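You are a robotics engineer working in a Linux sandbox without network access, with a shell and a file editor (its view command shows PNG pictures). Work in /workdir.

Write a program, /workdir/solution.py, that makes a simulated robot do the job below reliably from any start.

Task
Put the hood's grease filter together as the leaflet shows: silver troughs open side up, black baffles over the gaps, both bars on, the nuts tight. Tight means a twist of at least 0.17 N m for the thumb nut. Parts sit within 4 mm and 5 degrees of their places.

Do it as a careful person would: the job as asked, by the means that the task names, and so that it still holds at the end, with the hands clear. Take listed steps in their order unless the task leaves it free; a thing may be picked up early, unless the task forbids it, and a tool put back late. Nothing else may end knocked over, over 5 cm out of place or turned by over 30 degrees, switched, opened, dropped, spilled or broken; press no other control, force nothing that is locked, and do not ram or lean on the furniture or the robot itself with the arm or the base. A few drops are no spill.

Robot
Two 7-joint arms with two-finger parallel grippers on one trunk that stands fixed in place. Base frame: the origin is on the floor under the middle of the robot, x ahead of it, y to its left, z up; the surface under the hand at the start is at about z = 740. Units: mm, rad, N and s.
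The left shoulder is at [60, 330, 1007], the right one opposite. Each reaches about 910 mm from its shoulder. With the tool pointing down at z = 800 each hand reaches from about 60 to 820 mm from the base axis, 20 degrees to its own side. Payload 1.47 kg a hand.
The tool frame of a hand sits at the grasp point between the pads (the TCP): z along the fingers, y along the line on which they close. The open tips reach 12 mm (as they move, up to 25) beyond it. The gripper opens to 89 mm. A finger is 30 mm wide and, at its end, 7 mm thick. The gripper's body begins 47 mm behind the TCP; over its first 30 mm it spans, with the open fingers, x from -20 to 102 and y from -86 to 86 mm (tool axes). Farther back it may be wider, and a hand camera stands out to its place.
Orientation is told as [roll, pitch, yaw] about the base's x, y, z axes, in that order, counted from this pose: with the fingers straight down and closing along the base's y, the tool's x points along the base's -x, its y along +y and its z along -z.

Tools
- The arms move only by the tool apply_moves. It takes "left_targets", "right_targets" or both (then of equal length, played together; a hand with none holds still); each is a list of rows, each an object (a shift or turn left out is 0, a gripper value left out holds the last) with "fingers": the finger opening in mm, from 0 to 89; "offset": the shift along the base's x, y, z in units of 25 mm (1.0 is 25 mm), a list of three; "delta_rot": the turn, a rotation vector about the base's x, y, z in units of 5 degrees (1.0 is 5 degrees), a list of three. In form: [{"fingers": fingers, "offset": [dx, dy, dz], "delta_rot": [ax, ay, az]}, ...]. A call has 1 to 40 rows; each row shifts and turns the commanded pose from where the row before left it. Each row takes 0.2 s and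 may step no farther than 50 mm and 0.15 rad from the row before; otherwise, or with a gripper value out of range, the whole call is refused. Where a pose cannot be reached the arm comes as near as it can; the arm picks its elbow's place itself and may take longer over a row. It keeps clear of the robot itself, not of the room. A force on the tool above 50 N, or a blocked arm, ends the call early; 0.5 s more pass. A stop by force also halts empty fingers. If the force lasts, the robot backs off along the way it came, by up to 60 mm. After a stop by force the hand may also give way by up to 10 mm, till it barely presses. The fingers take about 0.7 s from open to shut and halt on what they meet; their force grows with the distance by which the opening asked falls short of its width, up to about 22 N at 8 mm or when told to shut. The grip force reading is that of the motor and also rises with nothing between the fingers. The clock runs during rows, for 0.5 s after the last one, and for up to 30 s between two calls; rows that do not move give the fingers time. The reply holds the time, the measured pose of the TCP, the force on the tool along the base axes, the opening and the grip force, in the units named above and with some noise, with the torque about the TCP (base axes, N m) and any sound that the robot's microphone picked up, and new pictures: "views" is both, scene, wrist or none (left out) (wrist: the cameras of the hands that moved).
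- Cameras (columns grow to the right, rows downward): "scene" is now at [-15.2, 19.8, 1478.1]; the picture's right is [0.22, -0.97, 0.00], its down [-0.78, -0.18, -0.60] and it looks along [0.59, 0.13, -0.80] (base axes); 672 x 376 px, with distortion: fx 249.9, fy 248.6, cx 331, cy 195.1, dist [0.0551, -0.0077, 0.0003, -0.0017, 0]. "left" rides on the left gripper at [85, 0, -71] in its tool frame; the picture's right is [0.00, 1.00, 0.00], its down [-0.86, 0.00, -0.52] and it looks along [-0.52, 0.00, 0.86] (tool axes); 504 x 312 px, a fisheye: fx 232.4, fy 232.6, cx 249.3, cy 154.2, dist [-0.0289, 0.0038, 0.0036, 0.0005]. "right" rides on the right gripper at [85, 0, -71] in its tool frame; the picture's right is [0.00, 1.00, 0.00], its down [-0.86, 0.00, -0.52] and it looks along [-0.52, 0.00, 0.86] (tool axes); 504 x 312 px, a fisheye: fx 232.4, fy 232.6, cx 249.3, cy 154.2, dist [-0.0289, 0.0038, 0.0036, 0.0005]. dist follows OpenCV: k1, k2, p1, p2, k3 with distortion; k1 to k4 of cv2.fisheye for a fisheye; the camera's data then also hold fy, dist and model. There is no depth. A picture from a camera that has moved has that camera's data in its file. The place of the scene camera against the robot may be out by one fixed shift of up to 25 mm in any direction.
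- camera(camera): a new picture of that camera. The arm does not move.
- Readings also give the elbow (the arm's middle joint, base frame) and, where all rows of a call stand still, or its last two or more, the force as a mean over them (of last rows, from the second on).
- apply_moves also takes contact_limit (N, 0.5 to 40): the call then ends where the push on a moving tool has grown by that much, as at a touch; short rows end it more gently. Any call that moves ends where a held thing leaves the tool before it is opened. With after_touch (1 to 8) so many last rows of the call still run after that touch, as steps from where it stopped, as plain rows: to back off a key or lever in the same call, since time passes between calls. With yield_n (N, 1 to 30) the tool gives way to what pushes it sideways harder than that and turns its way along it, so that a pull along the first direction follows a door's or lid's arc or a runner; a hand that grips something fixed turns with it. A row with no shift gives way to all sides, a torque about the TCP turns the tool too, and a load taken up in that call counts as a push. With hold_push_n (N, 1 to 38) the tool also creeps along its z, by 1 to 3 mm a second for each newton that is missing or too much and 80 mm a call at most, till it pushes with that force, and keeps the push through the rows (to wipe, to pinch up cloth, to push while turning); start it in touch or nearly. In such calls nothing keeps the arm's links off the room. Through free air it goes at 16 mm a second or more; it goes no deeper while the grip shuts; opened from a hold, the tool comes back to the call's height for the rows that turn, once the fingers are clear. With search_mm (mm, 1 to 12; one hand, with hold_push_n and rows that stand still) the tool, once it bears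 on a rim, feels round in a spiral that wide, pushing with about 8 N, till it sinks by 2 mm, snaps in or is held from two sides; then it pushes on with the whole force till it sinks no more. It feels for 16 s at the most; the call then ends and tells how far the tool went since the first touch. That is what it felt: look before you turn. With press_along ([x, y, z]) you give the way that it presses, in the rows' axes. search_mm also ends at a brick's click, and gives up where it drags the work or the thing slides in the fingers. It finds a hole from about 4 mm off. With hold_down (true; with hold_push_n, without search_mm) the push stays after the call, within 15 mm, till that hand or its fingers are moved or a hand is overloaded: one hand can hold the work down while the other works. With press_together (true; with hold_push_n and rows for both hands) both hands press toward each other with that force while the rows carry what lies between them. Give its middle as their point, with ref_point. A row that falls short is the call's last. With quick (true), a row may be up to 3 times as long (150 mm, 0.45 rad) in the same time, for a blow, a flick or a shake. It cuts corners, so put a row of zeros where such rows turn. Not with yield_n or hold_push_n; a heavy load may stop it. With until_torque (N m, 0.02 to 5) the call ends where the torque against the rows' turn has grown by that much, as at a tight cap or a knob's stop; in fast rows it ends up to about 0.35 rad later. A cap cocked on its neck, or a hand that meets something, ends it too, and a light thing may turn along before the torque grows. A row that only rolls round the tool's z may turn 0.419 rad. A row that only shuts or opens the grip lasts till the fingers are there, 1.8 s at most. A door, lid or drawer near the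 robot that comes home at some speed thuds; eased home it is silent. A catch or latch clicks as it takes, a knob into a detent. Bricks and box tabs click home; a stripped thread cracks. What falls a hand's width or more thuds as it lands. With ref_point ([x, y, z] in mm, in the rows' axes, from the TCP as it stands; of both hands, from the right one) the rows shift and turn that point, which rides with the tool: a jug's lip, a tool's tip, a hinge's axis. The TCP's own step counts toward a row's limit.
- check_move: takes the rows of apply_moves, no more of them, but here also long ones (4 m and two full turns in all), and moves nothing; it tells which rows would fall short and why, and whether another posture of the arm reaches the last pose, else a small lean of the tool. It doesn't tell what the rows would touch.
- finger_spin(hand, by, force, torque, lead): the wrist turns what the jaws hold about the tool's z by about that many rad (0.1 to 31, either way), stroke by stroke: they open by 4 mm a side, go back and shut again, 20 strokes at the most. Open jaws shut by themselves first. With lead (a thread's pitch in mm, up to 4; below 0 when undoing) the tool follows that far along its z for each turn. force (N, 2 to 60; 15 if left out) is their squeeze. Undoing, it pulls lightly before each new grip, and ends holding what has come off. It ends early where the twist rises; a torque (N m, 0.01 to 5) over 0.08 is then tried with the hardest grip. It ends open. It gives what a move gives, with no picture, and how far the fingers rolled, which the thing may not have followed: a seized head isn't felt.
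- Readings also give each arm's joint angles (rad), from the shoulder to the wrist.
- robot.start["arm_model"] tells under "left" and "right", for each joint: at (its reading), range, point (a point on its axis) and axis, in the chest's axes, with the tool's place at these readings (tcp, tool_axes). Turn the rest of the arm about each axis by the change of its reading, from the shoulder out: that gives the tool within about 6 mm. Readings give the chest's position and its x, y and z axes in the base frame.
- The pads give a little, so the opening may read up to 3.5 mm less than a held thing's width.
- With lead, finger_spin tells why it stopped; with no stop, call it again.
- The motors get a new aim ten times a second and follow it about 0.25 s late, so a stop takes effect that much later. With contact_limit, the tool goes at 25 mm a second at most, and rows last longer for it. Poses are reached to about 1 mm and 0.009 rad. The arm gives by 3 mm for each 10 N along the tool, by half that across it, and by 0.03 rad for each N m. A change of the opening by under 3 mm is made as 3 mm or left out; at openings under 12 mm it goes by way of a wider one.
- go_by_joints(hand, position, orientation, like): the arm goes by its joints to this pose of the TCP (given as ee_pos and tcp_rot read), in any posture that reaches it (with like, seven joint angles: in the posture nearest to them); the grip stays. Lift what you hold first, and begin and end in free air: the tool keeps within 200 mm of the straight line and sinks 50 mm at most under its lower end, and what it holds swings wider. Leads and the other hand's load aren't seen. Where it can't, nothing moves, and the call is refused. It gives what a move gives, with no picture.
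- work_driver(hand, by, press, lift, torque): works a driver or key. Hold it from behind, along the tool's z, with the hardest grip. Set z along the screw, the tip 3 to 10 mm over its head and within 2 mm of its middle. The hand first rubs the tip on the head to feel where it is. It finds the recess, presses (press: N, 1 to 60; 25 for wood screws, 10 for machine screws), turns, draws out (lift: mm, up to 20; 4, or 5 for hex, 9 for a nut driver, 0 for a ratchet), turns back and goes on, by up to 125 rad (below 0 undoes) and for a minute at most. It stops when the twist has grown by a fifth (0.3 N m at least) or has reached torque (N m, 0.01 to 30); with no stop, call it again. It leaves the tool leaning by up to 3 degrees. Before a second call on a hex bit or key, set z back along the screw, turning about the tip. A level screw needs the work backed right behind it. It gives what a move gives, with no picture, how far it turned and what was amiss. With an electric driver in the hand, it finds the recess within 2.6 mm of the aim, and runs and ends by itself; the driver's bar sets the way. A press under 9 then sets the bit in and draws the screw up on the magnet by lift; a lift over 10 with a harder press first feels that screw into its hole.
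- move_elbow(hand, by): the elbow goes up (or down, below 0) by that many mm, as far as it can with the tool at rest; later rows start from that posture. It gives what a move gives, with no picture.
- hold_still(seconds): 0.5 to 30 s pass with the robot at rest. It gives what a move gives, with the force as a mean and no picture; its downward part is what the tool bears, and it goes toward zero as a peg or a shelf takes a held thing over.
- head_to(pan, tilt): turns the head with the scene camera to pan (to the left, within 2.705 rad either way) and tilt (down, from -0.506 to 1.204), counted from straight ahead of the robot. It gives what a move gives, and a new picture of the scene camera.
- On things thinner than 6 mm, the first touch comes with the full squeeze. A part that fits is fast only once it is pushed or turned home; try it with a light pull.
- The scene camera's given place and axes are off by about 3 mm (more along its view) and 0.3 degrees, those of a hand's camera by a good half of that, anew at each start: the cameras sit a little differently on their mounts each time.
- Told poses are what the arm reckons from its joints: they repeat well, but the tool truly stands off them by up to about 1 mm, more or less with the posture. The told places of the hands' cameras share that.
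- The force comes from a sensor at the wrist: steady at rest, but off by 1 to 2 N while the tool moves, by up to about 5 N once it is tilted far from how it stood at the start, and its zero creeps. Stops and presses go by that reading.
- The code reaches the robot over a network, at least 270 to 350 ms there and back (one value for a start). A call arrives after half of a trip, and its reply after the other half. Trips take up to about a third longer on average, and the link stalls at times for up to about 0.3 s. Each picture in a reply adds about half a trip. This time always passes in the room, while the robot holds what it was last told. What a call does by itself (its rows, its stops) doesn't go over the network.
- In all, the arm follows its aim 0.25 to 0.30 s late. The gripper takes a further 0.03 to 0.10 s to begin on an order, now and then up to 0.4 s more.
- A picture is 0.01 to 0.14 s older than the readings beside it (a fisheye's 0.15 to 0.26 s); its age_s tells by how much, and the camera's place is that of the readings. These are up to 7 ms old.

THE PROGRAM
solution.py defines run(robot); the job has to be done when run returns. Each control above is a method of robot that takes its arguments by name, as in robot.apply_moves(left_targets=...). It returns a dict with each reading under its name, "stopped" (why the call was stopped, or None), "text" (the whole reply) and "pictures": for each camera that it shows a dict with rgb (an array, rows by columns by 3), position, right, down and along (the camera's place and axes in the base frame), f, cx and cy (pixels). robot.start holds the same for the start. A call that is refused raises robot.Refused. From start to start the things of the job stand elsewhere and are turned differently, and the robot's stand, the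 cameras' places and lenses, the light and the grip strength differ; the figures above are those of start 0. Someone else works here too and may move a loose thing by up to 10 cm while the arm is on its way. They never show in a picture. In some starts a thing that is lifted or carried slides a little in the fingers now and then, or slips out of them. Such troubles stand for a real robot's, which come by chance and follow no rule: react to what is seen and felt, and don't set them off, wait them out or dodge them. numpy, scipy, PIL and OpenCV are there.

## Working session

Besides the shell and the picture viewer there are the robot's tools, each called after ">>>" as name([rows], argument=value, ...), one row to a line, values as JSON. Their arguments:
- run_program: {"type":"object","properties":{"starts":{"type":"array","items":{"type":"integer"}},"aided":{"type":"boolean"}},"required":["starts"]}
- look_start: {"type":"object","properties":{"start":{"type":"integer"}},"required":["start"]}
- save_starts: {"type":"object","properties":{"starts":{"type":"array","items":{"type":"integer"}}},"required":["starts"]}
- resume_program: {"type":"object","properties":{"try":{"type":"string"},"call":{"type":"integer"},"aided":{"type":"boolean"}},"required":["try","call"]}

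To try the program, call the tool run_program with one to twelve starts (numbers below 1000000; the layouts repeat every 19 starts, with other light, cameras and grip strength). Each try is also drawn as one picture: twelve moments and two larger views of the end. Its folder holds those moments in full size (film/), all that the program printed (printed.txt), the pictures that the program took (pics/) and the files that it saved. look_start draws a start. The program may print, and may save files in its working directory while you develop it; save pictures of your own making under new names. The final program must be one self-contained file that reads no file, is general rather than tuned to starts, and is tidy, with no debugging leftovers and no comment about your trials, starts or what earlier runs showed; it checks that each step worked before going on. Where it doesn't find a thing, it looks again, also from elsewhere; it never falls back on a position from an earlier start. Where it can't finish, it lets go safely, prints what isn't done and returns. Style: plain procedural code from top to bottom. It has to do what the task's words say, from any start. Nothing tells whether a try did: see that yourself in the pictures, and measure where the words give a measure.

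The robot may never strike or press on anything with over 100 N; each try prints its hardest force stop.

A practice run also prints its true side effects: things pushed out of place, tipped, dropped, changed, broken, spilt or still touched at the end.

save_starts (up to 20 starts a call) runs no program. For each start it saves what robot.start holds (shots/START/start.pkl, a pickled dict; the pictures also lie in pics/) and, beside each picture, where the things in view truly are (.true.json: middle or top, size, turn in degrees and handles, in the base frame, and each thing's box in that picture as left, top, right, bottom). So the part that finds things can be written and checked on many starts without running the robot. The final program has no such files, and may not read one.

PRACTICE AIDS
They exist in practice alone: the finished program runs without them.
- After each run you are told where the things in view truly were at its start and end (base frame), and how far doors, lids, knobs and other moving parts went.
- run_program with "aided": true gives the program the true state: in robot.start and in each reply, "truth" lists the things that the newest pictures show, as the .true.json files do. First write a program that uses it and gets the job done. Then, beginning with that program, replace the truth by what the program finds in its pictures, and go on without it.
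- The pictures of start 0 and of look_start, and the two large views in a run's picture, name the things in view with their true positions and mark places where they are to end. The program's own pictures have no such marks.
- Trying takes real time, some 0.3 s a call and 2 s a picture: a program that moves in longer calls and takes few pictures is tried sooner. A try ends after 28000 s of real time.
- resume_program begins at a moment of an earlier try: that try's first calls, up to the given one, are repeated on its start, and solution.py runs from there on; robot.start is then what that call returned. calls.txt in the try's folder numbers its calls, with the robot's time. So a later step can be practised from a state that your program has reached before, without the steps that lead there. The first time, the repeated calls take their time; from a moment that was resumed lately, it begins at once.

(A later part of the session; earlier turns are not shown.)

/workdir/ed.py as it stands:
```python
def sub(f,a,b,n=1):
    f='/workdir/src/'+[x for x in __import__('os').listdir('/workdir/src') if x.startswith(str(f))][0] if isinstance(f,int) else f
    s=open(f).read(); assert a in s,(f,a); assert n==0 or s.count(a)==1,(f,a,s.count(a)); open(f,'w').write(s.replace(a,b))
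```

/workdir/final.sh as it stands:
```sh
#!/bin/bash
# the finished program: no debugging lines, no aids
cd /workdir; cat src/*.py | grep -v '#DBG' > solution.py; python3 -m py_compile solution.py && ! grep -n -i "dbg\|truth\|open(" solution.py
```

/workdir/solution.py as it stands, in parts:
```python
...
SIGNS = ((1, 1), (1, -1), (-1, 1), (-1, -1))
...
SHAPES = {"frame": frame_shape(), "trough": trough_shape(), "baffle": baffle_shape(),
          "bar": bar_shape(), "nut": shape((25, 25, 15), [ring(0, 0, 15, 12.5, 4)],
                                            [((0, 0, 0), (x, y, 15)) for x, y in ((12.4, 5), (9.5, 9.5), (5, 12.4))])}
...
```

```bash
cd /workdir && cat src/80_grip.py
```

```text
# ---------------------------------------------------------------- taking parts and setting them down

# The width between the pads, the height of the pinch on the part, how far the fingertips reach past
# it at best and at least, the pinch's offset along the part, and the height from which it is lowered.
HANDLING = {kind: SimpleNamespace(width=width, height=height, depth=depth, least=least, along=along, hover=hover)
            for kind, (width, height, depth, least, along, hover) in {
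                "trough": (30, 10, 7.5, -1.5, -15, 24), "baffle": (31, 8, 5.5, -1.7, -15, 18),
                "bar": (11.5, 15, 7.5, -1, 0, 19), "nut": (24.8, NUT_MIDDLE, 4.8, -1, 0, 13),
                "frame": (23, 17, 6, 0, 0, 0)}.items()}


def usual_hold(kind):
    """A part's pose in the tool's frame when it is held for fitting."""
    how = HANDLING[kind]
    return shift(how.along, 0, how.height - how.depth + fingertip(how.width)) @ FINGERS_DOWN


def righting_pitch(hold):
    """The pitch at which the tool comes nearest to holding the part upright, and the tilt that is left."""
    needed = np.degrees(np.arctan2(hold[0, 2], -hold[2, 2]))
    pitch = float(np.clip(needed, -25, 55))
    return pitch, abs(needed - pitch)


def pinches(job, part):
    """The ways to pinch a part: the pose between the pads, the width there, and a cost that is 0 for the usual way."""
    how = HANDLING[part.kind]
    if part.kind == "nut":
        middle = shift(*carry(part.pose, (0, 0, NUT_MIDDLE)))
        if tilt_of(part.pose) < 12 or tilt_of(part.pose) > 168:
            yaws = np.arange(0, 360, 15 if part.flat else 60)
        else:
            yaws = np.degrees(np.arctan2(part.pose[1, 2], part.pose[0, 2])) + np.array([0, 180])
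        return [(middle @ turn(z=yaw) @ FINGERS_DOWN @ turn(y=pitch) @ shift(x), how.width, (abs(pitch) + abs(x)) / 25)
                for yaw in yaws for pitch in ([0] if part.flat else range(-25, 56, 10)) for x in (-8, -4, 0, 4, 8)]
    if part.kind == "frame":
        ways = [(shift(132.6 * a, 0, how.height) @ turn(z=90), 4.7) for a in (1, -1)]
        ways += [(shift(24 * a, 88.5 * b, how.height), how.width) for a, b in SIGNS]
        ways += [(place @ shift(z=15), 11.5) for place in PLACES["bar"] if not empty_places(job, "nut")]
        ways = [(part.pose @ local, width) for local, width in ways]
        return [(pose @ turn(z=flip) @ FINGERS_DOWN, width, (pose[0, 3] + 4 * abs(pose[1, 3] - part.pose[1, 3])) / 50)
                for pose, width in ways for flip in (0, 180)]
    walls = [(0, how.width, 0)] + [(14.5 * side, 1, 4) for side in (1, -1) if part.kind == "trough"]
    return [(part.pose @ turn(z=flip) @ shift(along, across, how.height) @ FINGERS_DOWN,
             width, cost + abs(along - how.along) / 20)
            for flip in (0, 180) for along in ((-12, 0, 12) if part.kind == "bar" else range(-75, 76, 15))
            for across, width, cost in walls]


def grip_at(job, part, pinch, width):
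    """The deepest grip at this pinch that keeps off the ground, with the opening that leaves the most room."""
    how = HANDLING[part.kind]
    askew = abs(pinch[:3, 1] @ part.pose[:3, 2]) * width / 2
    around = everything(job) + [job.leaflet]
    for depth in np.arange(how.depth, how.least + askew, -0.7):
        tool = pinch @ shift(z=depth - fingertip(width))
        options = []
        for gap in (13, 9, 6):
            points = carry(tool, gripper_points(width + gap))
            swept = np.vstack([points, carry(tool, gripper_points(width))])
            if min(swept[:, 2].min() - TABLE, clearance(swept, job.boards)) > 1.3:
                options.append((min(clearance(points, around), 5), width + gap))
        if options and max(options)[0] > 1.5:
            room, wide = max(options)
            return SimpleNamespace(tool=tool, width=width, wide=wide, shallow=how.depth - depth + askew, room=room)
    return None


def plan_grip(job, hand, part):
    """The best grip that the hand can reach. It is exact if the part can be fitted straight from it."""
    grips = []
    for pinch, width, cost in pinches(job, part):
        pivot = carry(part.pose, (0, 0, NUT_MIDDLE)) if part.kind == "nut" else pinch[:3, 3]
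        tool, lean = leaned(job, hand, pinch @ shift(z=-20), pivot)
        grip = None if tool is None else grip_at(job, part, tool @ shift(z=20), width)
        if grip:
            grip.exact = part.flat and cost == 0 and lean == 0 and grip.shallow < 1.5
            grip.cost = cost + lean / 5 + grip.shallow / 2 + wrist_strain(hand, grip.tool) / 25
            grip.cost -= 1.5 * grip.room + 3 * grip.exact
            if part.kind == "nut":
                hold = inverse(grip.tool) @ part.pose
                pitch, tilt = righting_pitch(hold)
                points = np.vstack([carry(hold, (0, 0, NUT_MIDDLE)), gripper_points(width)])
                heights = carry(FINGERS_DOWN @ turn(y=pitch), points)[:, 2]
                grip.cost += tilt / 4 + abs(pitch) / 25 + max(0.0, heights[0] - NUT_MIDDLE - heights[1:].min()) / 2
            grips.append(grip)
    grips.sort(key=lambda grip: grip.cost)
    return next((grip for grip in grips[:25] if in_reach(job, hand, grip.tool)), None)


def approach(job, hand, part, tool, fingers):
    """Check that the part is still there, and come in along the fingers to this pose beside it."""
    before = tool @ shift(z=-32)
    travel(job, hand, tool @ shift(z=-55), fingers)
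    view = look(job, hand)
    if part.kind == "nut":
        pose, score = fit("nut", part.pose, [view], (1, 1, 1, 2, 2, 0))
    else:
        pose, score = locate(part.kind, part.pose, [view], (2, 1.5, 0.5, 0.5, 0.3, 0.7), everything(job, but=part),
                             span=0 if part.kind == "frame" else 48)
    dbg('   near', show(tool @ FINGERS_DOWN), 'seen %.2f %.1f' % (score, apart(pose, part.pose)))  #DBG
    if score < 0.45 or apart(pose, part.pose) > 5:
        raise Setback(f"the {part.kind} is no longer where it was")
    tips = shift(z=20)
    aim(job, hand, tips, before @ tips)
    feel(job, hand, (tool - before)[:3, 3], 4)
    if np.linalg.norm((tool_pose(job, hand) - tool)[:3, 3]) > 3.5:
        job.doubts.append(part.pose)
        raise Setback(f"the fingers met something on their way to the {part.kind}")


def close_on(job, hand, part, grip):
    dbg('   grip', 'w%.0f/%.0f room %.1f shallow %.1f exact %d cost %.1f' % (grip.width, grip.wide, grip.room, grip.shallow, grip.exact, grip.cost))  #DBG
    approach(job, hand, part, grip.tool, grip.wide)
    set_fingers(job, hand, 0)
    dbg('   shut', info(job, hand))  #DBG
    if not -4 < opening(job, hand) - grip.width < 4 + grip.shallow:
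        job.doubts.append(part.pose)
        raise Setback(f"the fingers did not get hold of the {part.kind}")


def take(job, hand, part, grip):
    close_on(job, hand, part, grip)
    forget(job, part)
    job.held = SimpleNamespace(kind=part.kind, hold=inverse(grip.tool) @ part.pose, grip=grip)
    rise(job, hand)
    if not holding(job):
        raise Setback(f"the {part.kind} slipped out of the fingers")


def rake(job, hand, part):
    """Draw a far long part nearer with the fingertips behind it; tell whether there was a way to do so."""
    away = unit(part.pose[:3, 1] * (1, 1, 0))
    away *= np.sign(away @ (part.pose - shoulder(hand))[:3, 3])
    around = everything(job, but=part) + job.boards
    near_side = spine(part.kind, part.pose) - 15 * away - 6 * UP
    free = next((way for way in range(0, 70, 4) if clearance(near_side - way * away, around) < 3), 90)
    for along in (0, 15, -15, 30, -30) if free > 20 else ():
        behind = carry(part.pose, (along, 0, 5)) + 39 * away
        tool = upright(*behind + fingertip(40) * UP, np.degrees(np.arctan2(-away[1], -away[0])))
        tool = leaned(job, hand, tool, behind)[0]
        if tool is not None:
            tool = shift(z=part.pose[2, 3] + 3 - carry(tool, gripper_points(40))[:, 2].min()) @ tool
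            room = clearance(carry(tool, gripper_points(40)), around + [part, job.leaflet])
            if room > 2 and in_reach(job, hand, tool):
                approach(job, hand, part, tool, 40)
                feel(job, hand, (10 - free) * away, 5)
                dbg('   raked', free, info(job, hand))  #DBG
                part.pose = shift(*((tool_pose(job, hand) - tool)[:3, 3] @ away + 5) * away) @ part.pose
                feel(job, hand, 3 * away + 15 * UP, 5)
                return True
    return False


def drag_clear(job, hand, part):
    """Press the fingertips on a hemmed-in part and drag it to more room; tell whether there was a way to do so."""
    solid = carry(part.pose, SHAPES[part.kind].boxes.reshape(-1, 3))
    middle, top = (solid.min(0) + solid.max(0)) / 2, solid[:, 2].max()
    girth = ring(0, 0, 0, SHAPES[part.kind].size[1] / 2, 12)[:, :3]
    outline = np.vstack([spine(part.kind, part.pose) + offset for offset in girth])
    outline[:, 2] = max(middle[2], TABLE + 7)
    around = everything(job, but=part) + [job.leaflet] + (job.boards if solid[:, 2].min() < TABLE + 4 else [])
    way = max(ring(0, 0, 0, 36, 24)[:, :3],
              key=lambda way: sum(clearance(outline + share * way, around, 25) for share in (0.2, 0.4, 0.7, 1))
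              - way[0] / 12 - 2 * max(700, apart(shoulder(hand), shift(*middle + way))))
    for yaw in range(60, 240, 15):
        tool = leaned(job, hand, upright(*middle[:2], top + fingertip(0), SIDE[hand] * yaw), middle)[0]
        if tool is not None:
            points = carry(tool, gripper_points(0))
            lowest = points[points[:, 2] < points[:, 2].min() + 2].mean(0)
            tool = shift(*(middle - lowest)[:2], top + 5 - lowest[2]) @ tool
            if clearance(carry(shift(z=-7) @ tool, gripper_points(0)), around) > 1.5 and in_reach(job, hand, tool):
                approach(job, hand, part, tool, 0)
                feel(job, hand, -10 * UP, 2, step=2)
                rub(job, hand, [way / 18] * 18)
                dbg('   dragged', way.round(), info(job, hand))  #DBG
                part.pose = shift(*0.7 * way) @ part.pose
                rise(job, hand)
                return True
    return False


def holding(job):
    return job.held is not None and opening(job, job.hand) > job.held.grip.width - 4.5


def release(job, width):
    job.held = None
    set_fingers(job, job.hand, width)
    rise(job, job.hand)


def free_spots(job, next_hand, keep_free):
    """Poses of the tool at which the held part rests on bare table, the nearest to the frame first."""
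    hand, held = job.hand, job.held
    pitch = righting_pitch(held.hold)[0]
    middle = spine(held.kind, held.hold)
    around = everything(job) + job.boards + list(keep_free)
    spots = job.frame.pose[:2, 3] + np.mgrid[-340:-60:20, -400:401:25].reshape(2, -1).T
    for spot in sorted(spots, key=lambda spot: np.linalg.norm((spot - job.frame.pose[:2, 3]) * (3, 1))):
        for yaw in (90, 135, 180, 225, 270, 45) if held.kind == "nut" else (90,):
            tool = upright(0, 0, 0, SIDE[hand] * yaw) @ turn(y=pitch)
            lowest = carry(tool, gripper_points(25))[:, 2].min()
            tool = shift(*spot - carry(tool, middle.mean(0))[:2], TABLE - lowest) @ tool
            points = carry(tool, middle) * (1, 1, 0) + (TABLE + 5) * UP
            cells = np.clip((points[:, :2] - job.bare.grid[0, 0]) / CELL, 0, np.array(job.bare.mask.shape) - 1)
            if (job.bare.mask[tuple(cells.astype(int).T)].all() and on_table(job, points.mean(0))
                    and clearance(points, around, 48) >= 48 and clearance(carry(tool, gripper_points(50)), around) > 10
                    and 250 < stretch(hand, tool) < EASY_REACH and apart(shoulder(next_hand), shift(*spot)) < 640):
                yield tool


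def set_down(job, next_hand, keep_free=()):
    """Put the held part upright on the table within reach of the next hand, or else back where it lay."""
    hand, held = job.hand, job.held
    spots = islice(free_spots(job, next_hand, keep_free), 30)
    tool = next((tool for tool in spots if in_reach(job, hand, tool)), held.grip.tool)
    travel(job, hand, tool)
    touched = feel(job, hand, (tool - tool_pose(job, hand))[:3, 3] - 4 * UP, 3)
    above = (tool_pose(job, hand) - tool)[2, 3]
    dbg('   down', show(tool @ FINGERS_DOWN), 'above %.1f' % above, touched)  #DBG
    middle = carry(tool @ held.hold, (0, 0, 8))
    if not holding(job) or not touched or above > 18:
        job.bare.mask[np.linalg.norm(job.bare.grid - middle[:2], axis=2) < 60] = False
        raise Setback(f"the {held.kind} could not be set down")
    job.loose.append(thing(held.kind, shift(*middle[:2], TABLE) @ turn(z=yaw_of(tool @ held.hold))))
    release(job, held.grip.width + (24 if held.kind == "nut" else 13))


def let_go(job):
    """Leave the working hand empty and clear of the table."""
    if holding(job):
        set_down(job, job.hand)
    elif job.hand:
        release(job, opening(job, job.hand) + 7)
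```

```bash
cd /workdir && cat src/90_job.py
```

```text
# ---------------------------------------------------------------- fitting the parts

def place_for(hand, frame, kind, number):
    """The pose of a place in the frame, turned to suit the wrist."""
    place = frame @ PLACES[kind][number]
    return shift(*place[:3, 3]) @ turn(z=90 * SIDE[hand]) if kind == "nut" else facing(hand, place)


def effort(hand, frame, kind, number):
    return stretch(hand, place_for(hand, frame, kind, number) @ inverse(usual_hold(kind)))


def places_served(job, hand, kind):
    """The empty places that this hand reaches, those hardest for the other hand first."""
    numbers = [number for number in empty_places(job, kind) if effort(hand, job.frame.pose, kind, number) <= EASY_REACH]
    return sorted(numbers, key=lambda number: -effort(OTHER[hand], job.frame.pose, kind, number))


def refit_hold(job, views):
    """Measure how the part sits in the fingers, and return it as it hangs in the last view."""
    held = job.held
    riding = [copy(view) for view in views]
    for view in riding:
        view.camera = inverse(view.tool) @ view.camera
        if held.kind == "bar":
            view.faint = 0.05  # its black handle lies in the hand's shadow, where grain looks like faint edges
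    if held.kind == "nut":
        hold, score = fit("nut", held.hold, riding, (1.5, 0.15, 0.5, 0.2, 0.5, 0))
    else:
        hold, score = locate(held.kind, held.hold, riding, (3, 0.15, 1.5, 0.15, 0.4, 0.1), (), 12)
    dbg('   hold', show(hold @ FINGERS_DOWN), '%.2f' % score)  #DBG
    slid = abs(hold[0, 3] - HANDLING[held.kind].along)
    if not holding(job) or score < 0.5 or slid > (2.5 if held.kind == "nut" else 20):
        raise Setback(f"the {held.kind} has shifted in the fingers")
    held.hold = hold
    return [thing(held.kind, view.tool @ hold) for view in views]


def height_over(job, place):
    return (tool_pose(job, job.hand) @ job.held.hold - place)[2, 3]


def lay_in(job, hand, number):
    """Lower the held trough, baffle or bar into its place."""
    held, how = job.held, HANDLING[job.held.kind]
    for along, yaw in ((0, 0), (0, 0), (0, 0.4), (0, -0.4), (1.5, 0), (-1.5, 0)):
        hover = shift(z=how.hover) @ place_for(hand, job.frame.pose, held.kind, number) @ inverse(held.hold)
        inward = np.sign((inverse(hover) @ job.frame.pose)[1, 3])
        travel(job, hand, hover @ (shift(30, 45 * inward, -45) if held.kind == "bar" else shift(15, 0, -20)))
        view = look(job, hand)
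        frame = refit_frame(job, [view], 1.5, refit_hold(job, [view]))
        place = place_for(hand, frame, held.kind, number)
        aim(job, hand, held.hold, shift(z=how.hover) @ place @ shift(along) @ turn(z=yaw))
        feel(job, hand, -(how.hover + 4) * UP, 3, step=3)
        dbg('   laid %.1f' % height_over(job, place), info(job, hand)[:90])  #DBG
        for _ in range(2):
            if holding(job) and 3.5 <= height_over(job, place) < how.hover:
                stir(job, hand)
                dbg('   stir %.1f' % height_over(job, place), info(job, hand)[:90])  #DBG
        if holding(job) and height_over(job, place) < 3.5:
            release(job, how.width + 6)
            job.filled.append((held.kind, number))
            check_seat(job, held.kind, number, look_from(job, hand, [hover @ shift(10, 20 * inward, -45)], place, 89))
            return
    raise Setback(f"the {held.kind} does not go into its place")


def likeliest_point(taps):
    """Where the nut most likely drops onto its stud: it dips the deeper, the nearer to that point it is tapped."""
    grid = np.dstack(np.mgrid[-5:5.1:0.2, -5:5.1:0.2])
    belief = (1 + ((grid / (2, 1.4)) ** 2).sum(2)) ** -3
    stud_top = max(tap.height for tap in taps)
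    for tap in taps:
        felt = 1.6 if tap.wedged else stud_top - tap.height
        dip = 3 * np.exp(-((grid - tap.point) ** 2).sum(2) / 0.8)
        spread = 0.3 + 0.25 * dip
        belief *= np.exp(-((felt - dip) / spread) ** 2 / 2) / spread + 0.05
    return grid.reshape(-1, 2)[cv2.GaussianBlur(belief, (0, 0), 2).argmax()]


def find_thread(job, hand, number):
    """Tap the held nut on its stud, first off the middle to feel the stud's height, until it sinks on freely."""
    held = job.held
    place = place_for(hand, job.frame.pose, "nut", number)
    tools = [place @ turn(z=SIDE[hand] * yaw) @ shift(z=35) @ inverse(held.hold) for yaw in (150, -30)]
    views = look_from(job, hand, tools, place)
    frame = refit_frame(job, views, 1.5, refit_hold(job, views)[:1])
    hover = shift(z=HANDLING["nut"].hover) @ place_for(hand, frame, "nut", number)
    taps = []
    for _ in range(36):
        point = likeliest_point(taps) if taps else np.array([0, 3.0])
        aim(job, hand, held.hold, hover @ shift(*point))
        at_rest = job.reading[hand + "_wrist_force"][2]
        touched = feel(job, hand, -10 * UP, 2, step=1.5)
        height = (tool_pose(job, hand) @ held.hold)[2, 3]
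        dbg('   tap', np.round(point, 1), '%.1f' % height, touched, job.reading[hand + '_wrist_force'], at_rest)  #DBG
        if not (touched and holding(job)):
            break
        wedged = job.reading[hand + "_wrist_force"][2] < at_rest - 1.8
        if any(tap.height > height + 2.3 for tap in taps) and (not wedged or sum(tap.wedged for tap in taps) >= 4):
            return
        lift(job, hand, hover[2, 3] - height)
        taps.append(SimpleNamespace(point=point, height=height, wedged=wedged))
    raise Setback("the nut does not find its stud")


def tighten(job, hand, number):
    """Spin the nut that is between the fingers down its stud until it is tight."""
    job.held, reason = None, ""
    for torque in (0.25, 0.25, 0.25, 0.23, 0.21):
        job.reading = job.robot.finger_spin(hand=hand, by=31, force=15, torque=torque, lead=1.0)
        dbg('   spin', info(job, hand))  #DBG
        reason = job.reading["stopped"] or ""
        if reason:
            break
    release(job, 38)
    unwind(job, hand)
    if "torque asked for" not in reason:
        raise Setback("the nut does not get tight")
    job.filled.append(("nut", number))
    place = place_for(hand, job.frame.pose, "nut", number)
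    tools = [place @ turn(z=SIDE[hand] * yaw) @ shift(z=75) @ FINGERS_DOWN for yaw in (90, -30)]
    views = look_from(job, hand, tools, place, 89)
    refit_frame(job, views, 3)
    check_seat(job, "nut", number, views)


def deliver(job, hand):
    """Fit the held part, or set it down for a better grip or for the other hand."""
    held = job.held
    numbers = places_served(job, hand, held.kind)
    if not (numbers and held.grip.exact):
        set_down(job, hand if numbers else OTHER[hand])
        return
    held.hold = shift(*held.hold[:3, 3]) @ FINGERS_DOWN
    if held.kind == "nut":
        find_thread(job, hand, numbers[0])
        tighten(job, hand, numbers[0])
    else:
        lay_in(job, hand, numbers[0])


def hand_for(job, part):
    """The hand that can both take the part and fit it, or else the one nearest to it."""
    costs = {}
    for hand in SIDE:
        distance = apart(shoulder(hand), part.pose)
        can_fit = distance < 690 and bool(places_served(job, hand, part.kind))
        costs[hand] = distance - 60 * (hand == job.hand and distance < 640) - 1000 * can_fit
    return min(costs, key=costs.get)


def found_in_place(job, hand, part):
    """If the part already lies in a place or is on a stud, finish it there and tell so."""
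    for number in places_served(job, hand, part.kind):
        place = place_for(hand, job.frame.pose, part.kind, number)
        above = (part.pose - place)[2, 3]
        if part.kind == "nut" and apart(part.pose, place) < 4 and above < 8:
            approach(job, hand, part, shift(z=max(above, 0)) @ place @ inverse(usual_hold("nut")), 38)
            forget(job, part)
            tighten(job, hand, number)
            return True
        if apart(part.pose, place) < 3.5 and above < 2.5 and abs(part.pose[:3, 0] @ place[:3, 0]) > 0.9995:
            forget(job, part)
            job.filled.append((part.kind, number))
            return True
    return False


def handle_one(job, kind):
    """Fit one part of this kind, or move one to where it can be gripped for fitting."""
    parts = sorted((part for part in job.loose if part.kind == kind),
                   key=lambda part: apart(shoulder(hand_for(job, part)), part.pose) + 300 * doubts_about(job, part)
                   - 400 * overlap(part, job.frame) + 1000 * (not places_served(job, hand_for(job, part), kind)))
    if not parts:
        raise Setback(f"no loose {kind} is in sight")
    for part in parts:
        hand = hand_for(job, part)
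        examine(job, hand, part)
        if found_in_place(job, hand, part):
            return
        grip = plan_grip(job, hand, part)
        if grip:
            take(job, hand, part, grip)
            deliver(job, hand)
            return
        if kind in ("trough", "baffle") and apart(shoulder(hand), part.pose) > 700 and rake(job, hand, part):
            return
    crowding = [other for other in job.loose if other.kind != kind and any(overlap(part, other, 25) for part in parts)]
    if any(move_aside(job, other) for other in crowding):
        return
    if not any(drag_clear(job, hand_for(job, part), part) for part in parts):
        raise Setback(f"no {kind} can be gripped where it lies")


def move_aside(job, part, keep_free=()):
    """Put a part down somewhere else; tell whether it could be gripped."""
    hand = min(SIDE, key=lambda hand: apart(shoulder(hand), part.pose))
    examine(job, hand, part)
    grip = plan_grip(job, hand, part)
    if grip:
        take(job, hand, part, grip)
        set_down(job, hand, keep_free)
    return bool(grip)


# ---------------------------------------------------------------- the frame

def all_in_reach(job, frame, spare=0.0):
    return all(min(effort(hand, frame, kind, number) for hand in SIDE) <= EASY_REACH - spare
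               for kind in PLACES for number in empty_places(job, kind))


def slide_frame(job, way):
    """Slide the frame by its near side: drawn in a firm grip, but pushed in a loose one so that it cannot dig in."""
    look_at_frame(job, 3)
    hand, start = job.hand, job.frame.pose
    grip = plan_grip(job, hand, job.frame)
    if not grip:
        raise Setback("the frame cannot be gripped")
    close_on(job, hand, job.frame, grip)
    if way[0] > 0:
        set_fingers(job, hand, grip.width + 4)
    before = tool_pose(job, hand)
    feel(job, hand, way, 15)
    dbg('   slid', way, info(job, hand))  #DBG
    gone = (tool_pose(job, hand) - before)[:3, 3] * (1, 1, 0)
    job.frame.pose = shift(*gone) @ start
    release(job, grip.wide)
    look_at_frame(job, 5)


def bring_frame_near(job):
    """Draw the frame toward the robot if some of its places are out of reach."""
    frame, edges = job.frame.pose, SHAPES["frame"].edges
    if all_in_reach(job, frame):
        return
    outline = carry(frame, edges[edges[:, 2] == 0, :3] + 5 * UP)
    options = []
    for angle in np.radians((0, 3, -3, 6, -6, 10, -10, 16, -16, 25, -25)):
        heading = np.array([-np.cos(angle), np.sin(angle), 0])
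        distance = next((d for d in range(10, 220, 5) if all_in_reach(job, shift(*d * heading) @ frame, 8)), None)
        if distance:
            swept = np.vstack([outline + d * heading for d in np.linspace(4, distance, 12)])
            in_way = [part for part in job.loose if clearance(swept, [part]) < min(3, 0.7 * clearance(outline, [part]))]
            cost = distance + 100 * len(in_way) - 30 * min(clearance(swept, job.boards), 6)
            options.append((cost, distance * heading, in_way))
    if not options:
        raise Setback("the frame is out of reach")
    _, way, in_way = min(options, key=lambda option: option[0])
    for part in in_way:
        if not move_aside(job, part, [thing("frame", shift(*share * way) @ frame) for share in (0.5, 1)]):
            raise Setback(f"a {part.kind} is in the frame's way and cannot be gripped")
    if job.home is None:
        job.home = frame
    slide_frame(job, way)
    if not all_in_reach(job, job.frame.pose):
        raise Setback("the frame did not come within reach")


# ---------------------------------------------------------------- the whole job

def assemble(job):
    """Carry on from wherever the work stands."""
    calibrate_cameras(job)
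    for kind, places in PLACES.items():
        for _ in range(4 * len(places)):
            if empty_places(job, kind):
                bring_frame_near(job)
                handle_one(job, kind)
        if empty_places(job, kind):
            raise Setback(f"a {kind} is still missing from the frame")
        if kind not in job.checked:
            views = look_at_frame(job, 2)
            for number in range(len(places)):
                check_seat(job, kind, number, views)
            job.checked.add(kind)
    if job.home is not None and apart(job.home, job.frame.pose) > 20:
        slide_frame(job, (job.home - job.frame.pose)[:3, 3])


def run(robot):
    job = SimpleNamespace(robot=robot, reading=robot.start, hand=None, held=None, frame=None, home=None, leaflet=None,
                          boards=[], bare=None, loose=[], filled=[], doubts=[], calibrated=set(), checked=set(),
                          mount_error={hand: np.eye(4) for hand in SIDE}, white={hand: 0.0 for hand in SIDE})
    dbg_start(job)  #DBG
    for attempt in range(24):
        try:
            let_go(job)
            if job.frame is None:
                park(job, "left")
                park(job, "right")
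            survey(job, attempt)
            assemble(job)
            break
        except (Setback, robot.Refused) as trouble:
            print(f"Setback: {trouble}")
            dbg_setback(job, attempt)  #DBG
    for _ in range(3):
        try:
            let_go(job)
            if job.hand:
                park(job, job.hand)
        except (Setback, robot.Refused) as trouble:
            print(f"Setback: {trouble}")
    missing = [f"{len(empty_places(job, kind))} x {kind}" for kind in PLACES if empty_places(job, kind)]
    print("Not fitted: " + ", ".join(missing) if missing else "The filter is assembled and its nuts are tight.")
```

```bash
cd /workdir && python3 - <<'E'
from ed import sub
sub(20,"""    for k, (a, b) in enumerate(SIGNS):
        for axis, sign in enumerate((a, b)):
            middle = boxes[:, 0, axis] == 0
            mirrored[k][middle, :, axis] = boxes[middle, 1, axis][:, None] * (-1, 1)
""","""    for quarter in mirrored:
        for axis in (0, 1):
            middle = boxes[:, 0, axis] == 0
            quarter[middle, :, axis] = boxes[middle, 1, axis][:, None] * (-1, 1)
""")
sub(50,"    length, width, height = SHAPES[kind].size / 2\n","    length, width = SHAPES[kind].size[:2] / 2\n")
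E
echo >> src/40_fit.py; ./final.sh; grep -n -B3 "^# -----" solution.py | head -60; python3 -c "import solution; print(solution.SHAPES['frame'].boxes.shape)"; cp solution.py tmp/solution_029.py; md5sum solution.py
```

```text
26-    """A step went wrong."""
27-
28-
29:# ---------------------------------------------------------------- poses
--
78-    return float(np.linalg.norm(a[:2, 3] - b[:2, 3]))
79-
80-
81:# ---------------------------------------------------------------- shapes of the parts
--
239-    return least
240-
241-
242:# ---------------------------------------------------------------- pictures of the hand cameras
--
305-    return log[..., 1] - log[..., 2] - 1.6 * wood_of(log)
306-
307-
308:# ---------------------------------------------------------------- fitting a shape to the edges in pictures
--
425-    return nudge(change[6:]), frame @ nudge(change[:6])
426-
427-
428:# ---------------------------------------------------------------- searching pictures for the parts
--
613-    return cv2.distanceTransform(np.pad(plain, 1).astype(np.uint8), cv2.DIST_L2, 5)[1:-1, 1:-1] * CELL > margin
614-
615-
616:# ---------------------------------------------------------------- moving the arms
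--
799-    rub(job, hand, [(step.real, step.imag, 0) for step in np.diff(path)])
800-
801-
802:# ---------------------------------------------------------------- knowing where things are
--
989-        raise Setback(f"a {kind} does not sit in its place")
990-
991-
992:# ---------------------------------------------------------------- taking parts and setting them down
--
1220-        release(job, opening(job, job.hand) + 7)
1221-
1222-
1223:# ---------------------------------------------------------------- fitting the parts
--
1421-    return bool(grip)
1422-
1423-
1424:# ---------------------------------------------------------------- the frame
--
1474-        raise Setback("the frame did not come within reach")
1475-
1476-
1477:# ---------------------------------------------------------------- the whole job
(30, 2, 3)
3fbcd7815d0c143eeca5078908370ae1  solution.py
```

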